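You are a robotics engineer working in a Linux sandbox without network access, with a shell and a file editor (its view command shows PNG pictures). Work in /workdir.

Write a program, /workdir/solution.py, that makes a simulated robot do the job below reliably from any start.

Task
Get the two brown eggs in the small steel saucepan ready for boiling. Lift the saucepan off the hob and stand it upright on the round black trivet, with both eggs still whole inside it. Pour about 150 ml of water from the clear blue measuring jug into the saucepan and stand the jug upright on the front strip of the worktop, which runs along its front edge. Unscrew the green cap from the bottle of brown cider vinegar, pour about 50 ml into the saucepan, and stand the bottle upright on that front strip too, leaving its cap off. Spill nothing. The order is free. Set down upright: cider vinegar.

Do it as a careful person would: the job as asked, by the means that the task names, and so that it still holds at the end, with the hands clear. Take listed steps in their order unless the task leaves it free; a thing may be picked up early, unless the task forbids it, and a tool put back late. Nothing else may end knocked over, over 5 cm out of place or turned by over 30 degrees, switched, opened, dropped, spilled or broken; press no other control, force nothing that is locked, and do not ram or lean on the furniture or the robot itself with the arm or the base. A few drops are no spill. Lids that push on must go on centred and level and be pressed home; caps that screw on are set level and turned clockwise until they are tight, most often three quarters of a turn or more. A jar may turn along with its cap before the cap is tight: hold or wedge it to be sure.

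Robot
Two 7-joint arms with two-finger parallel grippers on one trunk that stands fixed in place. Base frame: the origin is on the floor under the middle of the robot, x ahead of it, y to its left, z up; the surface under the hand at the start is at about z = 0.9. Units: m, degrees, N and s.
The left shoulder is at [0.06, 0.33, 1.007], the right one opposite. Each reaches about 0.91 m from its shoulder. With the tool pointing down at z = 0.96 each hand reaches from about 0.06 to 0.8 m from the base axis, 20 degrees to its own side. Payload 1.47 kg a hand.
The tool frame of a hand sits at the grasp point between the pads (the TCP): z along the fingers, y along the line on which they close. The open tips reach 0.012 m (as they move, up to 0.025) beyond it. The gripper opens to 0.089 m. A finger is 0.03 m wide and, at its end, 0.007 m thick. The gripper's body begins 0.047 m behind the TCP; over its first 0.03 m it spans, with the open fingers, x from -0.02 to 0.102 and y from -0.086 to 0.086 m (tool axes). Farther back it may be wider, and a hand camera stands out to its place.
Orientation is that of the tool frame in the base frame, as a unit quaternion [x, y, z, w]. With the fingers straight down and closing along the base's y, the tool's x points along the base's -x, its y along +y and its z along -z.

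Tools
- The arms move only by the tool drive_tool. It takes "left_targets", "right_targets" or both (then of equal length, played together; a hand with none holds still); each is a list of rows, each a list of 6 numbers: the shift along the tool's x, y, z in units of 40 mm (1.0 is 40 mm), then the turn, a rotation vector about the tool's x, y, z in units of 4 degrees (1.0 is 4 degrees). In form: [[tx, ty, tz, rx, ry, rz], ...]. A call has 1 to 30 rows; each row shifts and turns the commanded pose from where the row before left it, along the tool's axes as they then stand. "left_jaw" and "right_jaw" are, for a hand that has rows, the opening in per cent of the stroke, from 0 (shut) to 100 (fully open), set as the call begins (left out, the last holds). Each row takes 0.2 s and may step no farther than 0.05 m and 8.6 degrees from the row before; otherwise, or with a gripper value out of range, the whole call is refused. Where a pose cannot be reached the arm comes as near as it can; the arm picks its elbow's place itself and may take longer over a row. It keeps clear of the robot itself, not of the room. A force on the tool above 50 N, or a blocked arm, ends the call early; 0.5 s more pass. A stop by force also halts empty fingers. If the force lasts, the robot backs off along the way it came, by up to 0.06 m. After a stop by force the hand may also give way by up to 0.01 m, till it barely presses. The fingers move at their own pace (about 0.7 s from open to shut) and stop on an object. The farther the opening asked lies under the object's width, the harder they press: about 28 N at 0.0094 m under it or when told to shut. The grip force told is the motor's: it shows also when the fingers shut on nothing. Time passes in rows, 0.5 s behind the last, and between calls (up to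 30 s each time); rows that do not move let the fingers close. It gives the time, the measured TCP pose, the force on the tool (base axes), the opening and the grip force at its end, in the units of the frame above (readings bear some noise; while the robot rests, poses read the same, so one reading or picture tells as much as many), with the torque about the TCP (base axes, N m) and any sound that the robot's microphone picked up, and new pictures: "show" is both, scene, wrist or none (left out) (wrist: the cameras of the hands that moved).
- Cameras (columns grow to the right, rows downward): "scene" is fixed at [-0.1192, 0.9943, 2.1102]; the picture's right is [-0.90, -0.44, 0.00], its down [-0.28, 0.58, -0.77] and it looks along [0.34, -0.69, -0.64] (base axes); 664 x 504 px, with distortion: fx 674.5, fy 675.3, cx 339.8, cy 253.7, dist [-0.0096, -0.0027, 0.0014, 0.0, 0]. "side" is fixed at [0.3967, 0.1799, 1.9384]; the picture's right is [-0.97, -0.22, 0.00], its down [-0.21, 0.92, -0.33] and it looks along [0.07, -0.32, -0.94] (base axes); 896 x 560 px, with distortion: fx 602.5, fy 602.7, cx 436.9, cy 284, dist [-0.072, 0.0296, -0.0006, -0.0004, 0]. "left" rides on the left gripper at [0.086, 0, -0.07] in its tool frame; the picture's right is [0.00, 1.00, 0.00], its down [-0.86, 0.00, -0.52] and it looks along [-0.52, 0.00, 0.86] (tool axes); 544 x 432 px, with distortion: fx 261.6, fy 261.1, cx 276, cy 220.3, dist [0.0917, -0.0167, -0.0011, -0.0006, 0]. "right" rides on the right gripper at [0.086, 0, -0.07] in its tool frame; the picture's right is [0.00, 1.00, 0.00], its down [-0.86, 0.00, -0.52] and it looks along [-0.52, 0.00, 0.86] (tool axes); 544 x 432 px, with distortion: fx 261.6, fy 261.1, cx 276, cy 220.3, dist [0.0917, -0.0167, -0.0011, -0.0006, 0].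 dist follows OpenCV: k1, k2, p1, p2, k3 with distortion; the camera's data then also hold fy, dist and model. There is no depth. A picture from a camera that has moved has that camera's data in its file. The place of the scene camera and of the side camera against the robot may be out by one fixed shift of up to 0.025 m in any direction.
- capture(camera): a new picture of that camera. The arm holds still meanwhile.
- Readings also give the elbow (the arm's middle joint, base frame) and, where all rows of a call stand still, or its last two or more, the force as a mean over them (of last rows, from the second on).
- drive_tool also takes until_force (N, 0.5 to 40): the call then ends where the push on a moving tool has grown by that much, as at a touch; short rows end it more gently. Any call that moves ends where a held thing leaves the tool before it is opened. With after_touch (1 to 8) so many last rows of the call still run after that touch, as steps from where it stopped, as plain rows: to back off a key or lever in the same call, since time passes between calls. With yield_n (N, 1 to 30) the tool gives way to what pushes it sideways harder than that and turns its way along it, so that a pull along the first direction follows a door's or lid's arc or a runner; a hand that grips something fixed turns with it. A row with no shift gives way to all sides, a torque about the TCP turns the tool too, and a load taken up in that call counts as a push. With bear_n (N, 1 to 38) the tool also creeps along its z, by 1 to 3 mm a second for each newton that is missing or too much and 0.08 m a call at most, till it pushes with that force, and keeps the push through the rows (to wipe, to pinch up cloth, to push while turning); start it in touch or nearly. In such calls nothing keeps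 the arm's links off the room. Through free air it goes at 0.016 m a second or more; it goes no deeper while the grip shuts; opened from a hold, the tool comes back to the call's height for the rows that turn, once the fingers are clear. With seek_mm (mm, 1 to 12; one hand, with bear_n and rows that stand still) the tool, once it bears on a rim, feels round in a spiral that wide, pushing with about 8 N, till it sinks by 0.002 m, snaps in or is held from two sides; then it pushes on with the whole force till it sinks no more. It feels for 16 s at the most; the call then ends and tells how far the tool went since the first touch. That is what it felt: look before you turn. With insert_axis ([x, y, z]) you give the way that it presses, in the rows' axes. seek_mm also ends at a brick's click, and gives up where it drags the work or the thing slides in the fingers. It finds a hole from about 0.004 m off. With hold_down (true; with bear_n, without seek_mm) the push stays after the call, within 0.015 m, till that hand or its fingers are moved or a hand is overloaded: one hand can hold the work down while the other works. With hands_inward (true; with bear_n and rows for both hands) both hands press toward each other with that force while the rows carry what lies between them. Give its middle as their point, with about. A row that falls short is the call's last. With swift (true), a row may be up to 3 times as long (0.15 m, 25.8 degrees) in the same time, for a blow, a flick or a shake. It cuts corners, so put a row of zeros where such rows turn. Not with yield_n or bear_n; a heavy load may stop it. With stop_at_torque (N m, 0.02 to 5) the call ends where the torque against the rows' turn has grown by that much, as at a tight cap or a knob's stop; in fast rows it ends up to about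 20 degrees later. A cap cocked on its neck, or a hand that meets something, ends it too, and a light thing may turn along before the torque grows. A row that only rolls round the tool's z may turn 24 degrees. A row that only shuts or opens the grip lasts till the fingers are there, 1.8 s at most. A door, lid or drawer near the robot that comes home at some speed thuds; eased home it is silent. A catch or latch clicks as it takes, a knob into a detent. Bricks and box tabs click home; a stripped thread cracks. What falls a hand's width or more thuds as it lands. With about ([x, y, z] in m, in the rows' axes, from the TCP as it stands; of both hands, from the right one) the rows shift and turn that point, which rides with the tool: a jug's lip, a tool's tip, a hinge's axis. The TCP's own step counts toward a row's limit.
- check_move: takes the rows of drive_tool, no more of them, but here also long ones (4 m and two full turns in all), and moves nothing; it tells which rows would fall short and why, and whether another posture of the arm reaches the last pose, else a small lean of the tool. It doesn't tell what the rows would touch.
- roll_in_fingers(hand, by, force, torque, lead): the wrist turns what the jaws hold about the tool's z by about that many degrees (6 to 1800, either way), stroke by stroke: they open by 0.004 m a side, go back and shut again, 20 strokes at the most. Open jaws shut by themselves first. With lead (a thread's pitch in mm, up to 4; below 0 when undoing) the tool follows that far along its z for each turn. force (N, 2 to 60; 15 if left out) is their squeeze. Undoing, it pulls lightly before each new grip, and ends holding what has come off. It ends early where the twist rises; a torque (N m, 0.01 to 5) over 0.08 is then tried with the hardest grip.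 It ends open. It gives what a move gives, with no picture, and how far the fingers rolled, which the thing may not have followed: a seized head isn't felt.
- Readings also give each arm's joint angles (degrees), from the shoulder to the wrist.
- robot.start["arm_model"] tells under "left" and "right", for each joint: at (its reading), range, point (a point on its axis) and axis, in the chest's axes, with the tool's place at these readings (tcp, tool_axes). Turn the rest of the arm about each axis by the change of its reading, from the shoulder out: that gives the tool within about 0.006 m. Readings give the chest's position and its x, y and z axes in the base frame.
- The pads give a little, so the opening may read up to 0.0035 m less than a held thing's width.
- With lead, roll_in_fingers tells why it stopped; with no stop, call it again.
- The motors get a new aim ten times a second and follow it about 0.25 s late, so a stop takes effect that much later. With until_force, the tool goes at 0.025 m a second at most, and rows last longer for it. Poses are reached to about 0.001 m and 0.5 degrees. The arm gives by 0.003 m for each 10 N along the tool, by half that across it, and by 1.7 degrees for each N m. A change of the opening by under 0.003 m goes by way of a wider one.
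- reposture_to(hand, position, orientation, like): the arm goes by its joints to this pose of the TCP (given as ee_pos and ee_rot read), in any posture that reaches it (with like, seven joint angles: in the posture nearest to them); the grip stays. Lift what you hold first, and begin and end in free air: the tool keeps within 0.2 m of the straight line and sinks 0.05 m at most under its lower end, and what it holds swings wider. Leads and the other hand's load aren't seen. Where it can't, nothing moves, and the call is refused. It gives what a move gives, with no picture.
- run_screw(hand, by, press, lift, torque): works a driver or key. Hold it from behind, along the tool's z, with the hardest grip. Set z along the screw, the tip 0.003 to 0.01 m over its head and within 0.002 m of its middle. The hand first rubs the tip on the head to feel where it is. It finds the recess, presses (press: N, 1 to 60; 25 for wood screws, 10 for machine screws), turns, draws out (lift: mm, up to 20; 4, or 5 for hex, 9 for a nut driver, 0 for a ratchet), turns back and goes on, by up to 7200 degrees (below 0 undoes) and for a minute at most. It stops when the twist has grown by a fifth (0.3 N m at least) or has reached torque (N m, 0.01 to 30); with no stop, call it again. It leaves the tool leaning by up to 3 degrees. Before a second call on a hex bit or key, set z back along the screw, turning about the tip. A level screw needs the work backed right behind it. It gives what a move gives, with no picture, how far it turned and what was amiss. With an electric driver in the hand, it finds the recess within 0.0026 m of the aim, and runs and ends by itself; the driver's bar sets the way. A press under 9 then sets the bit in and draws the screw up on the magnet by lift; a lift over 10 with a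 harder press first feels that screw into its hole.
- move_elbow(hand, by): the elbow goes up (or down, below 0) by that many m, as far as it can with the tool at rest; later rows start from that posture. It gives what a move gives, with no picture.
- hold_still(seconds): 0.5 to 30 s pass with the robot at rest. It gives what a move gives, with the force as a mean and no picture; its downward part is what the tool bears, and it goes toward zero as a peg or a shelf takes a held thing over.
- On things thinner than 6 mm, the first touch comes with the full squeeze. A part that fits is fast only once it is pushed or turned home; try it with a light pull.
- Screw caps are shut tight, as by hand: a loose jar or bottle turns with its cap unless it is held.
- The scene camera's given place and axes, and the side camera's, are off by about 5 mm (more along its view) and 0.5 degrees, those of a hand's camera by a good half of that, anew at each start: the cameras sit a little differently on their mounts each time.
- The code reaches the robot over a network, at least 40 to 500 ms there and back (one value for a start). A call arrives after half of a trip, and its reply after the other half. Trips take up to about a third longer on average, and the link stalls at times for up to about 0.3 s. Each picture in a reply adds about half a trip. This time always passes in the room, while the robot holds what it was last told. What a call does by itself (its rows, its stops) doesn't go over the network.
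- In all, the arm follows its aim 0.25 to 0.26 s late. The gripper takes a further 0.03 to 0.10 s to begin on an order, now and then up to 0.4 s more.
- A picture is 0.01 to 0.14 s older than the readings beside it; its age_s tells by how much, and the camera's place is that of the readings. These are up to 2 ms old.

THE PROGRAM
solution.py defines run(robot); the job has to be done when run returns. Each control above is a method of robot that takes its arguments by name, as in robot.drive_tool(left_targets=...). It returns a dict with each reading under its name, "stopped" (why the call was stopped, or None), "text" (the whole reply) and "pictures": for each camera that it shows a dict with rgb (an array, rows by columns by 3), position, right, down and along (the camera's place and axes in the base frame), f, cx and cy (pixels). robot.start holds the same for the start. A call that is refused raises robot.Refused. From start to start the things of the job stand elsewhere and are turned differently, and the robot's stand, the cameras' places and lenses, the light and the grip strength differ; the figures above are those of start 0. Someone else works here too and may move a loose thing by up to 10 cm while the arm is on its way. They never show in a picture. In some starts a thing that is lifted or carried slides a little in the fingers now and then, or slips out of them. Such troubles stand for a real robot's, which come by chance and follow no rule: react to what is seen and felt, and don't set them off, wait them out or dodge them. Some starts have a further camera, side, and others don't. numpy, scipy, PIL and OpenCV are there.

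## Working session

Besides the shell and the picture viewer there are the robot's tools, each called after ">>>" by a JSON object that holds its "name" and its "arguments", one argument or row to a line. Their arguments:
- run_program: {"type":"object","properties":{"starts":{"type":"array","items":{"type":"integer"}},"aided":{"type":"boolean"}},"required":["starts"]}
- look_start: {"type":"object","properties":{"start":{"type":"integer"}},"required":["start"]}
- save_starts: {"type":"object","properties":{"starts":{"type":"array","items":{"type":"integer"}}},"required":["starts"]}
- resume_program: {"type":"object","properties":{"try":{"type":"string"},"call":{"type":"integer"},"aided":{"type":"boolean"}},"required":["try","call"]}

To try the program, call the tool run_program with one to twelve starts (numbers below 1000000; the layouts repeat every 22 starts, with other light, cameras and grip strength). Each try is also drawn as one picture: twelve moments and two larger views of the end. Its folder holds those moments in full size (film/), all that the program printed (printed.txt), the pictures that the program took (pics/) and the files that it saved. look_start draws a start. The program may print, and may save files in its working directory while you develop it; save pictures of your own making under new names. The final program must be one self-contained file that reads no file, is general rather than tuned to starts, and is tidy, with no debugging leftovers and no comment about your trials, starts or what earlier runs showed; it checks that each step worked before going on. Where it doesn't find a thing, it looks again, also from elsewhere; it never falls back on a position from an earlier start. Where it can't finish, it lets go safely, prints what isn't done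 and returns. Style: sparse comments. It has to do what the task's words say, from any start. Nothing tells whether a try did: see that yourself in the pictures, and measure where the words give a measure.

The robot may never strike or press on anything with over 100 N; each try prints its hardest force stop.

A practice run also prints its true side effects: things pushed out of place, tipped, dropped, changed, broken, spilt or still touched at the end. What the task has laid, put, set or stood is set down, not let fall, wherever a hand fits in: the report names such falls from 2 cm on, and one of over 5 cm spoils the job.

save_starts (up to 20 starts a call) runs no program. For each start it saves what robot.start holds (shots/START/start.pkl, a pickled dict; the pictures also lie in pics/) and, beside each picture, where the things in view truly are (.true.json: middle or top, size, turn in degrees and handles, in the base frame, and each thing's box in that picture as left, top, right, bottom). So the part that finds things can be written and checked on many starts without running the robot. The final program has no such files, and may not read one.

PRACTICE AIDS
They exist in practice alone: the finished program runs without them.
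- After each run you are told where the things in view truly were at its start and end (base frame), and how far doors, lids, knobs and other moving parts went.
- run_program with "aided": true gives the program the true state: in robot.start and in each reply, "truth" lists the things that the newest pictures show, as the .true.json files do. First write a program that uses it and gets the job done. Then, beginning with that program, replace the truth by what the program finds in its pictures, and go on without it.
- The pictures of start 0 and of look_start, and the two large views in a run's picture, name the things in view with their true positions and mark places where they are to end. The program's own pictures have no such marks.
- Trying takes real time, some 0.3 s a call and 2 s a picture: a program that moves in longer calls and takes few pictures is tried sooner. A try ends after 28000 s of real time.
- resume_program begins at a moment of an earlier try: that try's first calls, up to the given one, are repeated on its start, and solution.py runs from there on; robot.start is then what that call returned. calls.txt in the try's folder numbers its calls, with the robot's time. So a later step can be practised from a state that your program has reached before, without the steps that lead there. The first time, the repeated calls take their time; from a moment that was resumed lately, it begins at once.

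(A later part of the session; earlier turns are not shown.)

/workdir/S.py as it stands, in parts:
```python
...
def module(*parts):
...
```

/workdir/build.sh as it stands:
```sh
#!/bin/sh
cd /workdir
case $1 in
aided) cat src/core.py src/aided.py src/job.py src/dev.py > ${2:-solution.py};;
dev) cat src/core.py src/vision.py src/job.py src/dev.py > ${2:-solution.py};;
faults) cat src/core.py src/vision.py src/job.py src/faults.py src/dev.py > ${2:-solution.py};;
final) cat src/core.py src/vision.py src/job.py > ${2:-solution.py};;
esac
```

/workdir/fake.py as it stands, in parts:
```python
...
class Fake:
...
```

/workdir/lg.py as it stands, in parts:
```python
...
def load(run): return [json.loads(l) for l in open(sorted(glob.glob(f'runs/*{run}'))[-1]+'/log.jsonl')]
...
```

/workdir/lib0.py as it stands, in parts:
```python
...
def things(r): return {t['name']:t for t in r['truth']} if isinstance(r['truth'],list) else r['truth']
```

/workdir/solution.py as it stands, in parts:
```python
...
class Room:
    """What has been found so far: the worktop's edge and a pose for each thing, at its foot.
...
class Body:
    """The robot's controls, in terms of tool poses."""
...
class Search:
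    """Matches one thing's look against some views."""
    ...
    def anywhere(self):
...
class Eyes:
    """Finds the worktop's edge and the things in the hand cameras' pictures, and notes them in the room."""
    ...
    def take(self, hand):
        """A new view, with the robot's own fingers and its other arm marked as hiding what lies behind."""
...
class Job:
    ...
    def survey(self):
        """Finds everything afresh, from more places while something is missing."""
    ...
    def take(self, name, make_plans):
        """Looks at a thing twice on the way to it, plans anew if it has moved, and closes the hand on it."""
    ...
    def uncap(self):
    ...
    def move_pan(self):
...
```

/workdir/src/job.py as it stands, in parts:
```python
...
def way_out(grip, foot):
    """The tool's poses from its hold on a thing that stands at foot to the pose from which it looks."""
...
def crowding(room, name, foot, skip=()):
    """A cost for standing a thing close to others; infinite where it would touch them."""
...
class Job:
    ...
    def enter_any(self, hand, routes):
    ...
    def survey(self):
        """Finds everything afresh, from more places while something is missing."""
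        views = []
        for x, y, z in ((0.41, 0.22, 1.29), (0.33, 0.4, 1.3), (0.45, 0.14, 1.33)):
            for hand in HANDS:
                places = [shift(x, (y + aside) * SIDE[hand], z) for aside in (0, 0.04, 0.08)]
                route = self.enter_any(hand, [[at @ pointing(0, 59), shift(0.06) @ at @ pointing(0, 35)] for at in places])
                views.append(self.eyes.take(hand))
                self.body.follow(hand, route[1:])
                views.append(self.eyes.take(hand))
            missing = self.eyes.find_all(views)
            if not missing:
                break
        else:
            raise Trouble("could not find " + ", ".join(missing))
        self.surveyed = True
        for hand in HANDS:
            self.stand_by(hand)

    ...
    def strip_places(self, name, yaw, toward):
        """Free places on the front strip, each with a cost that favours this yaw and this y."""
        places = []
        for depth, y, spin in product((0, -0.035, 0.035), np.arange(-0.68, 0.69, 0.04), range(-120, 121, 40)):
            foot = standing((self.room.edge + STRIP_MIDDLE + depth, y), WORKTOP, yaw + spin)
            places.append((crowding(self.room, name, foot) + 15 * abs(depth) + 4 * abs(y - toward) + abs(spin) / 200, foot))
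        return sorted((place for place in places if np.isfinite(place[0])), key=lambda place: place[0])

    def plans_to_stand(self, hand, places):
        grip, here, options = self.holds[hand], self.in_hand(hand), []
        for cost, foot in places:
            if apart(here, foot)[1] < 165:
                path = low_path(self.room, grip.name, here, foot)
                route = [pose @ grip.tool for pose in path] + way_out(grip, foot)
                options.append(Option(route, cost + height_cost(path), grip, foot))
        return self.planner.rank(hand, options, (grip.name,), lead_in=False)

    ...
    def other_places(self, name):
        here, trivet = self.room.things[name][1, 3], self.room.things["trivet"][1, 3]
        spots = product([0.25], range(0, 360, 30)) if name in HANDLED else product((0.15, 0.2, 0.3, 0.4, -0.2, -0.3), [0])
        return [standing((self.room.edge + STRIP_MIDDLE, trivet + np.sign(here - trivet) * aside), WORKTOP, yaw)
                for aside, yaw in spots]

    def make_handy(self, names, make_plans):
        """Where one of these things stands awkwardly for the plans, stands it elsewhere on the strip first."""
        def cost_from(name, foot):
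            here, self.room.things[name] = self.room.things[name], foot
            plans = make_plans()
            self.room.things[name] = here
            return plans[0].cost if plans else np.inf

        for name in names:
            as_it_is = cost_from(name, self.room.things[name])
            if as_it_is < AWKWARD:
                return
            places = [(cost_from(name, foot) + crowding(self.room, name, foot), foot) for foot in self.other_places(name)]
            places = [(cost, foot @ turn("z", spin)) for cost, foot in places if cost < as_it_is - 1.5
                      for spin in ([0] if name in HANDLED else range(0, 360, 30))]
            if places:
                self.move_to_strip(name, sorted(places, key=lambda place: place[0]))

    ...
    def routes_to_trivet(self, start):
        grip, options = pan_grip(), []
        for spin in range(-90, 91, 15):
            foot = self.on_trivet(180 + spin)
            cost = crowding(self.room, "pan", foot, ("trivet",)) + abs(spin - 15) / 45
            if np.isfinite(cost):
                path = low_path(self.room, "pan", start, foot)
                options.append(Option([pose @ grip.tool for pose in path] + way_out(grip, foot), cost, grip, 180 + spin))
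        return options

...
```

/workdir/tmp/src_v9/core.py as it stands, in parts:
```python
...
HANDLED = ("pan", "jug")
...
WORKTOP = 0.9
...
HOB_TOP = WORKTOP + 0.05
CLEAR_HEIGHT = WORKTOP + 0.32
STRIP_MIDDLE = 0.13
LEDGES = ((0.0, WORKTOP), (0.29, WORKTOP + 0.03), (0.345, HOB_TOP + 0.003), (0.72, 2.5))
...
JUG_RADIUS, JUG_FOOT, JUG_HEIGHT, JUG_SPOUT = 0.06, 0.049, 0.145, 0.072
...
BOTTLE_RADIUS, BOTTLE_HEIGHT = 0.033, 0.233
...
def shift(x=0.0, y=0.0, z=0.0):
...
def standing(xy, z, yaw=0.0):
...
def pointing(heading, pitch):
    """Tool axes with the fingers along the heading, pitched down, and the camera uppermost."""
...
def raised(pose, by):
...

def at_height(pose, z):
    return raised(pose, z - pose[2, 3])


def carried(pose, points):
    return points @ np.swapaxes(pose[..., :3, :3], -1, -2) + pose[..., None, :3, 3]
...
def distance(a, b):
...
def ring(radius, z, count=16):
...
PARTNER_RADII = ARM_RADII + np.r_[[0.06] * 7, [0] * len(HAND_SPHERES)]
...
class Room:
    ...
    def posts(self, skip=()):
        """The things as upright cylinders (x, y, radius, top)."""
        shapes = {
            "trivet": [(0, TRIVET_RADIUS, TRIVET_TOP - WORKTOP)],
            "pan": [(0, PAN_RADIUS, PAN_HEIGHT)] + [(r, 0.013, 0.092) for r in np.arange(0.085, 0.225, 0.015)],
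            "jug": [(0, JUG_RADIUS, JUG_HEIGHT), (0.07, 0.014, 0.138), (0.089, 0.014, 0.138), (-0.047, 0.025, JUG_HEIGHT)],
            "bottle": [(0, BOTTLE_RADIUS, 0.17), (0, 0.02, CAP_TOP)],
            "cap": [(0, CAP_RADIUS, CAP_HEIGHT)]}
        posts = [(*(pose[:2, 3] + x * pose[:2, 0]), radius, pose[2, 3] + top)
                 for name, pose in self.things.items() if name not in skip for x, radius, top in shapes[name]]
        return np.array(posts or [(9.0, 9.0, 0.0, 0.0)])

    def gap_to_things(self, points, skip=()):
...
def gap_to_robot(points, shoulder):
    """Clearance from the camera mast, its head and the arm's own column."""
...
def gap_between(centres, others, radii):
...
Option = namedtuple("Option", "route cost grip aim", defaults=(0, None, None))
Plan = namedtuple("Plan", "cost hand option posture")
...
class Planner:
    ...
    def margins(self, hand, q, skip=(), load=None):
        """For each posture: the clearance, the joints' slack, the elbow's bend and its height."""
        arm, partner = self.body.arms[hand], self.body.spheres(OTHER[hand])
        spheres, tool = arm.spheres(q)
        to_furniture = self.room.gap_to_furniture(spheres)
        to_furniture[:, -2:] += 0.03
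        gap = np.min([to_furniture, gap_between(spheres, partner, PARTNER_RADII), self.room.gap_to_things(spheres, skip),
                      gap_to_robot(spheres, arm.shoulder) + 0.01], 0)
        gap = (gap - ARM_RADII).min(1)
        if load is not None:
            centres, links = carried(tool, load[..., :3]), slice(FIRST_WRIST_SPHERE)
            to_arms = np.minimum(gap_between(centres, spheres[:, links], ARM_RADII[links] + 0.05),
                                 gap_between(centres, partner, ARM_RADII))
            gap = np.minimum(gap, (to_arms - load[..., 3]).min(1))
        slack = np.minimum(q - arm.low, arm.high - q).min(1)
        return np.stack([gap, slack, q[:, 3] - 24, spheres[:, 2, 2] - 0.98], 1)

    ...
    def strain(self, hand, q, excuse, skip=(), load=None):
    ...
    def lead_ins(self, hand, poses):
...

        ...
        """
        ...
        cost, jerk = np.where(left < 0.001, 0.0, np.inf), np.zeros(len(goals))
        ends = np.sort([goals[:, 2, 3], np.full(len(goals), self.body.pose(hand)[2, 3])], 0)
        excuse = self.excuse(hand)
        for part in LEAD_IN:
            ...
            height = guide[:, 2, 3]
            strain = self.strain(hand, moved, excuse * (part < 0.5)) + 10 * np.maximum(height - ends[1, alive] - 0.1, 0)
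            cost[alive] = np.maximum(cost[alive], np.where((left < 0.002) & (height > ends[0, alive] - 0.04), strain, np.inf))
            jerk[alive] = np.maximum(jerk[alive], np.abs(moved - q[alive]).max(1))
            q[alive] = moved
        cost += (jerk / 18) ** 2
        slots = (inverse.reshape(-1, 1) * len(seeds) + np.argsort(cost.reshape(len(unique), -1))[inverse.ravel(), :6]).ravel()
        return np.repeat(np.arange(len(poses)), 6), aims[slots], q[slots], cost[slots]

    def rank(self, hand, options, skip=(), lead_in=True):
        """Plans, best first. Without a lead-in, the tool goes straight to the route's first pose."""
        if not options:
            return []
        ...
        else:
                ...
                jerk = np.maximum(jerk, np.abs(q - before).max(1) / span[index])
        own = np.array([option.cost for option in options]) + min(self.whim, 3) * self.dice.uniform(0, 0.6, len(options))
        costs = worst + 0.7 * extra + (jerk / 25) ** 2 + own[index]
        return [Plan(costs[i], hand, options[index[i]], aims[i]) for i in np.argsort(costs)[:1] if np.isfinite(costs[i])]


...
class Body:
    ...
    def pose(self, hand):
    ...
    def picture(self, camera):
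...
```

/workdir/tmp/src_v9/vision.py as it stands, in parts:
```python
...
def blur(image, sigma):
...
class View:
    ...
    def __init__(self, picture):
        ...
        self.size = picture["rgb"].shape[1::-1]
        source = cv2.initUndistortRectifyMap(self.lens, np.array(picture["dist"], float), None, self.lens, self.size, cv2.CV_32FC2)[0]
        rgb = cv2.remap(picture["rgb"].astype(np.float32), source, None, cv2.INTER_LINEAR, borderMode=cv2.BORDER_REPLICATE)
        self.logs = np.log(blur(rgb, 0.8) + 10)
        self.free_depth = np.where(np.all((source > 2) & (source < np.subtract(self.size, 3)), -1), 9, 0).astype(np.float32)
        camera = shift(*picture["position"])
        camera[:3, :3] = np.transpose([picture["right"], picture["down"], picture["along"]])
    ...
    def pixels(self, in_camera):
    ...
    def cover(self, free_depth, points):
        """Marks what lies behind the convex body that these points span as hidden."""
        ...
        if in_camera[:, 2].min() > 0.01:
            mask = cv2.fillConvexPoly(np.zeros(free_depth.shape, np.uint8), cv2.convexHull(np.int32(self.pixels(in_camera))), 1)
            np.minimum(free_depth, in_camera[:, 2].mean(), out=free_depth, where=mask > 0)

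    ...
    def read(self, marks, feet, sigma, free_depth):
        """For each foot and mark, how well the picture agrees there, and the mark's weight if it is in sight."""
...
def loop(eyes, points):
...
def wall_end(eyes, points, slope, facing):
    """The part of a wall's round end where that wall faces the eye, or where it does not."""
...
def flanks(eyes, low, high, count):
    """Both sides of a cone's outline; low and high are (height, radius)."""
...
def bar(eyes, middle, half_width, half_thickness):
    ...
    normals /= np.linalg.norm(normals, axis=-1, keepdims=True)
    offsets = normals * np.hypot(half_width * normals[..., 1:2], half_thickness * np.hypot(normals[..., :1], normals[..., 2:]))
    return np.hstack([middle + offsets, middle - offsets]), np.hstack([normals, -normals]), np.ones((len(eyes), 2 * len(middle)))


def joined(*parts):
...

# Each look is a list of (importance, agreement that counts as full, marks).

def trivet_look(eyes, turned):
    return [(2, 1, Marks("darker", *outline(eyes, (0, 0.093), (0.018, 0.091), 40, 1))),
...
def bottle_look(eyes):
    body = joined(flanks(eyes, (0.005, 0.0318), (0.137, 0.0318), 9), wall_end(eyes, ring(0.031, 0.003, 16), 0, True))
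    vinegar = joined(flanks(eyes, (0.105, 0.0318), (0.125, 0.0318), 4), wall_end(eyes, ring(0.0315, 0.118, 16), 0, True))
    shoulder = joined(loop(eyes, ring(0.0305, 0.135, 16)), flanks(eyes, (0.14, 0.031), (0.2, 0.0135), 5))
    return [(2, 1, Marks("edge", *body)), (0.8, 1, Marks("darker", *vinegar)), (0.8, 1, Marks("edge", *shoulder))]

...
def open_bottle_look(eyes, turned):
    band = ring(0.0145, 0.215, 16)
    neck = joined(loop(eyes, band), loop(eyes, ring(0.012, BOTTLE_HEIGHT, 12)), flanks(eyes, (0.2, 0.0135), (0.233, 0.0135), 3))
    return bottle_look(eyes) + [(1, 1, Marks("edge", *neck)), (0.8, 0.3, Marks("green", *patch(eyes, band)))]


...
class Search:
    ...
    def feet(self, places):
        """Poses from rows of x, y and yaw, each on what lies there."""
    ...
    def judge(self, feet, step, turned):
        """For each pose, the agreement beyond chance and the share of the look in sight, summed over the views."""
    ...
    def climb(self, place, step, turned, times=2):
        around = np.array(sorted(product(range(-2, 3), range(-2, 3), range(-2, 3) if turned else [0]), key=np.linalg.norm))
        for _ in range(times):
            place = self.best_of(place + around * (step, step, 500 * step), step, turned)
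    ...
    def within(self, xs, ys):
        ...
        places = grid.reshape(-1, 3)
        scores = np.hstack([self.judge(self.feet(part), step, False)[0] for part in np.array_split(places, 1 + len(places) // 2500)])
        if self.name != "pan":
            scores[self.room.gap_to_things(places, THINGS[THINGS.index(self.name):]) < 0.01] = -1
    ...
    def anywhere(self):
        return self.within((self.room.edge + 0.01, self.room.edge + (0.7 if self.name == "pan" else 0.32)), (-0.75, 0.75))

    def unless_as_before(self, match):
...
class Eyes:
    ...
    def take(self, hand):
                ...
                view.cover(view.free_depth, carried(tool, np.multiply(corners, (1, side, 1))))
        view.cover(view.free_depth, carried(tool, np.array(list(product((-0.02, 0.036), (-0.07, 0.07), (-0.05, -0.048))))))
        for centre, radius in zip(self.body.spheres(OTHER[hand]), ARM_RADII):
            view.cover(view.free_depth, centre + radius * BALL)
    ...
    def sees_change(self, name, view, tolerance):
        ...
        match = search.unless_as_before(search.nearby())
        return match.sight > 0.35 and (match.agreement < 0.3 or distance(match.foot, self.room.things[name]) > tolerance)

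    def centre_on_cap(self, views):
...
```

```bash
cd /workdir && cp -r src tmp/src_v10 && python - <<'E'
def edit(p,*pairs):
    s=open(p).read()
    for a,b in pairs:
        assert s.count(a)==1,a
        s=s.replace(a,b)
    open(p,'w').write(s)
edit('src/core.py',
('CLEAR_HEIGHT = WORKTOP + 0.32\n',''),
('''def at_height(pose, z):
    return raised(pose, z - pose[2, 3])


''',''),
('''            "jug": [(0, JUG_RADIUS, JUG_HEIGHT), (0.07, 0.014, 0.138), (0.089, 0.014, 0.138), (-0.047, 0.025, JUG_HEIGHT)],
''','''            "jug": [(0, JUG_RADIUS, JUG_HEIGHT), (-0.047, 0.025, JUG_HEIGHT),
                    (0.07, 0.014, 0.138), (0.089, 0.014, 0.138)],
'''),
('''        gap = np.min([to_furniture, gap_between(spheres, partner, PARTNER_RADII), self.room.gap_to_things(spheres, skip),
                      gap_to_robot(spheres, arm.shoulder) + 0.01], 0)
''','''        gap = np.min([to_furniture, self.room.gap_to_things(spheres, skip),
                      gap_between(spheres, partner, PARTNER_RADII), gap_to_robot(spheres, arm.shoulder) + 0.01], 0)
'''),
('''        ends = np.sort([goals[:, 2, 3], np.full(len(goals), self.body.pose(hand)[2, 3])], 0)
''','''        low, high = np.sort([goals[:, 2, 3], np.full(len(goals), self.body.pose(hand)[2, 3])], 0)
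'''),
('''np.maximum(height - ends[1, alive] - 0.1, 0)
            cost[alive] = np.maximum(cost[alive], np.where((left < 0.002) & (height > ends[0, alive] - 0.04), strain, np.inf))
''','''np.maximum(height - high[alive] - 0.1, 0)
            strain[(left >= 0.002) | (height <= low[alive] - 0.04)] = np.inf
            cost[alive] = np.maximum(cost[alive], strain)
'''),
('''        slots = (inverse.reshape(-1, 1) * len(seeds) + np.argsort(cost.reshape(len(unique), -1))[inverse.ravel(), :6]).ravel()
''','''        cheapest = np.argsort(cost.reshape(len(unique), -1))[inverse.ravel(), :6]
        slots = (inverse.reshape(-1, 1) * len(seeds) + cheapest).ravel()
'''),
('''"""Plans, best first. Without a lead-in, the tool goes straight to the route's first pose."""''',
 '''"""A list with the best plan, if any. Without a lead-in, the tool goes straight to the route's first pose."""'''),
('''        own = np.array([option.cost for option in options]) + min(self.whim, 3) * self.dice.uniform(0, 0.6, len(options))
        costs = worst + 0.7 * extra + (jerk / 25) ** 2 + own[index]
        return [Plan(costs[i], hand, options[index[i]], aims[i]) for i in np.argsort(costs)[:1] if np.isfinite(costs[i])]
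''','''        own = [option.cost for option in options] + min(self.whim, 3) * self.dice.uniform(0, 0.6, len(options))
        costs = worst + 0.7 * extra + (jerk / 25) ** 2 + own[index]
        best = costs.argmin()
        return [Plan(costs[best], hand, options[index[best]], aims[best])] if np.isfinite(costs[best]) else []
'''))
edit('src/vision.py',
('''        source = cv2.initUndistortRectifyMap(self.lens, np.array(picture["dist"], float), None, self.lens, self.size, cv2.CV_32FC2)[0]
        rgb = cv2.remap(picture["rgb"].astype(np.float32), source, None, cv2.INTER_LINEAR, borderMode=cv2.BORDER_REPLICATE)
        self.logs = np.log(blur(rgb, 0.8) + 10)
        self.free_depth = np.where(np.all((source > 2) & (source < np.subtract(self.size, 3)), -1), 9, 0).astype(np.float32)
''','''        distortion, rgb = np.array(picture["dist"], float), picture["rgb"].astype(np.float32)
        source = cv2.initUndistortRectifyMap(self.lens, distortion, None, self.lens, self.size, cv2.CV_32FC2)[0]
        rgb = cv2.remap(rgb, source, None, cv2.INTER_LINEAR, borderMode=cv2.BORDER_REPLICATE)
        self.logs = np.log(blur(rgb, 0.8) + 10)
        inside = np.all((source > 2) & (source < np.subtract(self.size, 3)), -1)
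        self.free_depth = np.where(inside, 9, 0).astype(np.float32)
'''),
('''            mask = cv2.fillConvexPoly(np.zeros(free_depth.shape, np.uint8), cv2.convexHull(np.int32(self.pixels(in_camera))), 1)
''','''            hull = cv2.convexHull(np.int32(self.pixels(in_camera)))
            mask = cv2.fillConvexPoly(np.zeros(free_depth.shape, np.uint8), hull, 1)
'''),
('''    offsets = normals * np.hypot(half_width * normals[..., 1:2], half_thickness * np.hypot(normals[..., :1], normals[..., 2:]))
    return np.hstack([middle + offsets, middle - offsets]), np.hstack([normals, -normals]), np.ones((len(eyes), 2 * len(middle)))
''','''    offsets = normals * np.linalg.norm(normals * (half_thickness, half_width, half_thickness), axis=-1, keepdims=True)
    points = np.hstack([middle + offsets, middle - offsets])
    return points, np.hstack([normals, -normals]), np.ones(points.shape[:2])
'''),
('''    vinegar = joined(flanks(eyes, (0.105, 0.0318), (0.125, 0.0318), 4), wall_end(eyes, ring(0.0315, 0.118, 16), 0, True))
''','''    vinegar = joined(flanks(eyes, (0.105, 0.0318), (0.125, 0.0318), 4),
                     wall_end(eyes, ring(0.0315, 0.118, 16), 0, True))
'''),
('''    neck = joined(loop(eyes, band), loop(eyes, ring(0.012, BOTTLE_HEIGHT, 12)), flanks(eyes, (0.2, 0.0135), (0.233, 0.0135), 3))
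''','''    neck = joined(loop(eyes, band), loop(eyes, ring(0.012, BOTTLE_HEIGHT, 12)),
                  flanks(eyes, (0.2, 0.0135), (BOTTLE_HEIGHT, 0.0135), 3))
'''),
('''        around = np.array(sorted(product(range(-2, 3), range(-2, 3), range(-2, 3) if turned else [0]), key=np.linalg.norm))
''','''        near = range(-2, 3)
        around = np.array(sorted(product(near, near, near if turned else [0]), key=np.linalg.norm))
'''),
('''        scores = np.hstack([self.judge(self.feet(part), step, False)[0] for part in np.array_split(places, 1 + len(places) // 2500)])
''','''        batches = np.array_split(places, 1 + len(places) // 2500)
        scores = np.hstack([self.judge(self.feet(batch), step, False)[0] for batch in batches])
'''),
('''        return self.within((self.room.edge + 0.01, self.room.edge + (0.7 if self.name == "pan" else 0.32)), (-0.75, 0.75))
''','''        depth = 0.7 if self.name == "pan" else 0.32
        return self.within((self.room.edge + 0.01, self.room.edge + depth), (-0.75, 0.75))
'''),
('''        view.cover(view.free_depth, carried(tool, np.array(list(product((-0.02, 0.036), (-0.07, 0.07), (-0.05, -0.048))))))
''','''        palm = product((-0.02, 0.036), (-0.07, 0.07), (-0.05, -0.048))
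        view.cover(view.free_depth, carried(tool, np.array(list(palm))))
'''),
('''        return match.sight > 0.35 and (match.agreement < 0.3 or distance(match.foot, self.room.things[name]) > tolerance)
''','''        off = distance(match.foot, self.room.things[name])
        return match.sight > 0.35 and (match.agreement < 0.3 or off > tolerance)
'''),
('''# Each look is a list of (importance, agreement that counts as full, marks).
''','''# Each look is a list of (importance, agreement that counts as full, marks).
# Handles and spouts are part of it only where the pose's turn is tried too.
'''))
edit('src/job.py',
('''                route = self.enter_any(hand, [[at @ pointing(0, 59), shift(0.06) @ at @ pointing(0, 35)] for at in places])
''','''                routes = [[at @ pointing(0, 59), shift(0.06) @ at @ pointing(0, 35)] for at in places]
                route = self.enter_any(hand, routes)
'''),
('''            places.append((crowding(self.room, name, foot) + 15 * abs(depth) + 4 * abs(y - toward) + abs(spin) / 200, foot))
''','''            cost = crowding(self.room, name, foot) + 15 * abs(depth) + 4 * abs(y - toward) + abs(spin) / 200
            places.append((cost, foot))
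'''),
('''        spots = product([0.25], range(0, 360, 30)) if name in HANDLED else product((0.15, 0.2, 0.3, 0.4, -0.2, -0.3), [0])
        return [standing((self.room.edge + STRIP_MIDDLE, trivet + np.sign(here - trivet) * aside), WORKTOP, yaw)
                for aside, yaw in spots]
''','''        asides, yaws = ([0.25], range(0, 360, 30)) if name in HANDLED else ((0.15, 0.2, 0.3, 0.4, -0.2, -0.3), [0])
        return [standing((self.room.edge + STRIP_MIDDLE, trivet + np.sign(here - trivet) * aside), WORKTOP, yaw)
                for aside, yaw in product(asides, yaws)]
'''),
('''            places = [(cost_from(name, foot) + crowding(self.room, name, foot), foot) for foot in self.other_places(name)]
''','''            places = [(cost_from(name, foot) + crowding(self.room, name, foot), foot)
                      for foot in self.other_places(name)]
'''),
('''                options.append(Option([pose @ grip.tool for pose in path] + way_out(grip, foot), cost, grip, 180 + spin))
''','''                route = [pose @ grip.tool for pose in path] + way_out(grip, foot)
                options.append(Option(route, cost, grip, 180 + spin))
'''))
E
awk '{ if (length($0)>120) print FILENAME":"FNR": "$0 }' src/core.py src/vision.py src/job.py; cat tstart.py; cat S.py; cat tmp/rnd_* | cut -c1-260
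```

```text
"""first survey from all known start poses and from mixed ones"""
import sys,pickle,glob,json,numpy as np
from S import module; S=module('core','aided','job')
from fake import Fake
Q=[]
for n in range(40):
    s=pickle.load(open(f'shots/{n}/start.pkl','rb')); Q.append((n,s['left_joint angles'],s['right_joint angles']))
for f in sorted(glob.glob('runs/0*/log.jsonl')):
    s=json.loads(open(f).readline()).get('reply')
    if s: Q.append((int(f.split('start')[1].split('/')[0]),s['left_joint angles'],s['right_joint angles']))
def one(k):
    rng=np.random.default_rng(k); n,l,r=Q[k%len(Q)]
    if k>=len(Q): r=Q[rng.integers(len(Q))][2]
    f=Fake(n%22,S); f.q={'left':np.array(l),'right':np.array(r)}; f.c={h:f.K[h].fk(f.q[h])[:2] for h in f.K}; r0=f.reply(); f.start={**f.start,**{k:v for k,v in r0.items() if k!='truth'}}
    job=S.Job(f); gap=(S.gap_between(job.body.spheres('left'),job.body.spheres('right'),S.ARM_RADII)-S.ARM_RADII).min(); costs=[]
    enter=job.body.enter
    def ent(plans):
        costs.append(round(float(plans[0].cost),1) if plans else None); return enter(plans)
    job.body.enter=ent
    try: job.survey(); ok=True
    except S.Trouble as t: ok=False
    return k,n,ok,round(float(gap),3),costs,f.log
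if __name__=='__main__':
    from multiprocessing import Pool
    R=Pool(2).map(one,range(len(Q)*int(sys.argv[1]))); print(len(R),'min gap of real starts',sorted(r[3] for r in R[:len(Q)])[:6])
    for r in R:
        if not r[2] or max(r[4])>4 or r[5]: print(r)
import os,sys,importlib.util
def module(*parts):
    f=f'/workdir/tmp/s{os.getpid()}.py'; os.system('cd /workdir; cat '+' '.join(f'src/{p}.py' for p in parts)+f' > {f}')
    sp=importlib.util.spec_from_file_location('Sol',f); S=importlib.util.module_from_spec(sp); sys.modules['Sol']=S; sp.loader.exec_module(S); os.remove(f); return S
1000 (0.29, 0.06) ok sim 1078 cpu 49 r:bottle h99 >None c0.8 | l:cap h-70 >None c1.6 | l:pan h4 >195 c1.5 | r:jug80 h7 >75 c4.1 | !Poured 150 ml of water. | l:bottle h-86 >300 c2.9 | !Poured 50 ml of vinegar. []
1002 (0.27, -0.02) ok sim 1076 cpu 53 r:bottle h86 >None c0.9 | l:cap h-20 >None c1.6 | r:pan h4 >165 c2.4 | r:jug80 h162 >105 c2.2 | !Poured 150 ml of water. | l:bottle h-98 >300 c2.9 | !Poured 50 ml of vinegar. []
1001 (0.3, -0.14) ok sim 1082 cpu 52 [home r [-12.  -2. -51.  77.  37. 105. -47.]] | r:bottle h69 >None c0.9 | l:cap h-40 >None c2.3 | [home r [-13.  -2. -50.  77.  37. 105. -47.]] | r:pan h4 >240 c3.9 | [home r [-12.  -2. -51.  77.  37. 105. -47.]] | r:jug80 
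```

```bash
cd /workdir && export OMP_NUM_THREADS=1 OPENBLAS_NUM_THREADS=1; cat > treg.py <<'E'
import sys,pickle,numpy as np
from S import module
from fake import Fake
old=sys.argv[1]; out=[]
for d in(f'../tmp/{old}/',''):
    S=module(d+'core',d+'vision',d+'job'); R=[]
    for n in(3,8):
        s=pickle.load(open(f'shots/{n}/start.pkl','rb')); room=S.Room(); e=S.Eyes(S.Body(type('R',(),dict(start=s,capture=lambda self,camera:s))()),room)
        v=[e.take(h) for h in S.HANDS]; room.edge=Fake(n,module('core','aided','job')).strip['top'][0]-.13
        for cap in(True,False):
            room.capped=cap
            for k in S.THINGS: m=S.Search(room,k,v).anywhere(); R+=[m.score,m.sight,*m.foot.ravel()]
    A=module(d+'core','aided',d+'job'); f=Fake(4,A); j=A.Job(f); j.survey(); j.uncap(); j.move_pan(); R+=[*f.q['left'],*f.q['right'],f.t]
    out.append(np.array(R))
print(np.abs(out[0]-out[1]).max(),len(out[0]))
E
python treg.py src_v10; ./build.sh final; wc solution.py; tail -5 solution.py; grep -n "#" solution.py | grep -v -- "----" | cut -c1-160
```

```text
0.0 375
 1399  7550 66274 solution.py


def run(robot):
    undone = Job(robot).work()
    print("Not done: " + "; ".join(undone) if undone else "The eggs are ready for boiling.")
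16:# Heights in m. Depths are counted from the worktop's front edge.
133:# Spheres (x, y, z, radius) in the tool frame; the last two are the fingers.
260:# An option for the planner: key poses of the tool, a cost of its own, and the grip and aim behind it.
542:# Points in a thing's own frame where a cue should show, with the outward normals of the planes of sight.
543:# Eyes are the camera's places in that frame, one for each pose that is tried.
596:# Each look is a list of (importance, agreement that counts as full, marks).
597:# Handles and spouts are part of it only where the pose's turn is tried too.
855:# A hold on a thing whose frame is turned by yaw: the tool's pose in that frame, the opening to come
856:# with (per cent), the width once shut, and the way out as shifts in that frame.
859:# A vessel pours along its -x. The lip stands back from the pan's middle, first upright and then tipped.
860:# Up to dry_tilt nothing flows; beyond it well under flow ml for each degree.
1351:            # It had slid down in the fingers till it rested on something.
```

```bash
cd /workdir; cp solution.py tmp/final_v11.py; md5sum solution.py
```

```text
95fd6173ec1bfed5b2ae38ff6e059136  solution.py
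```

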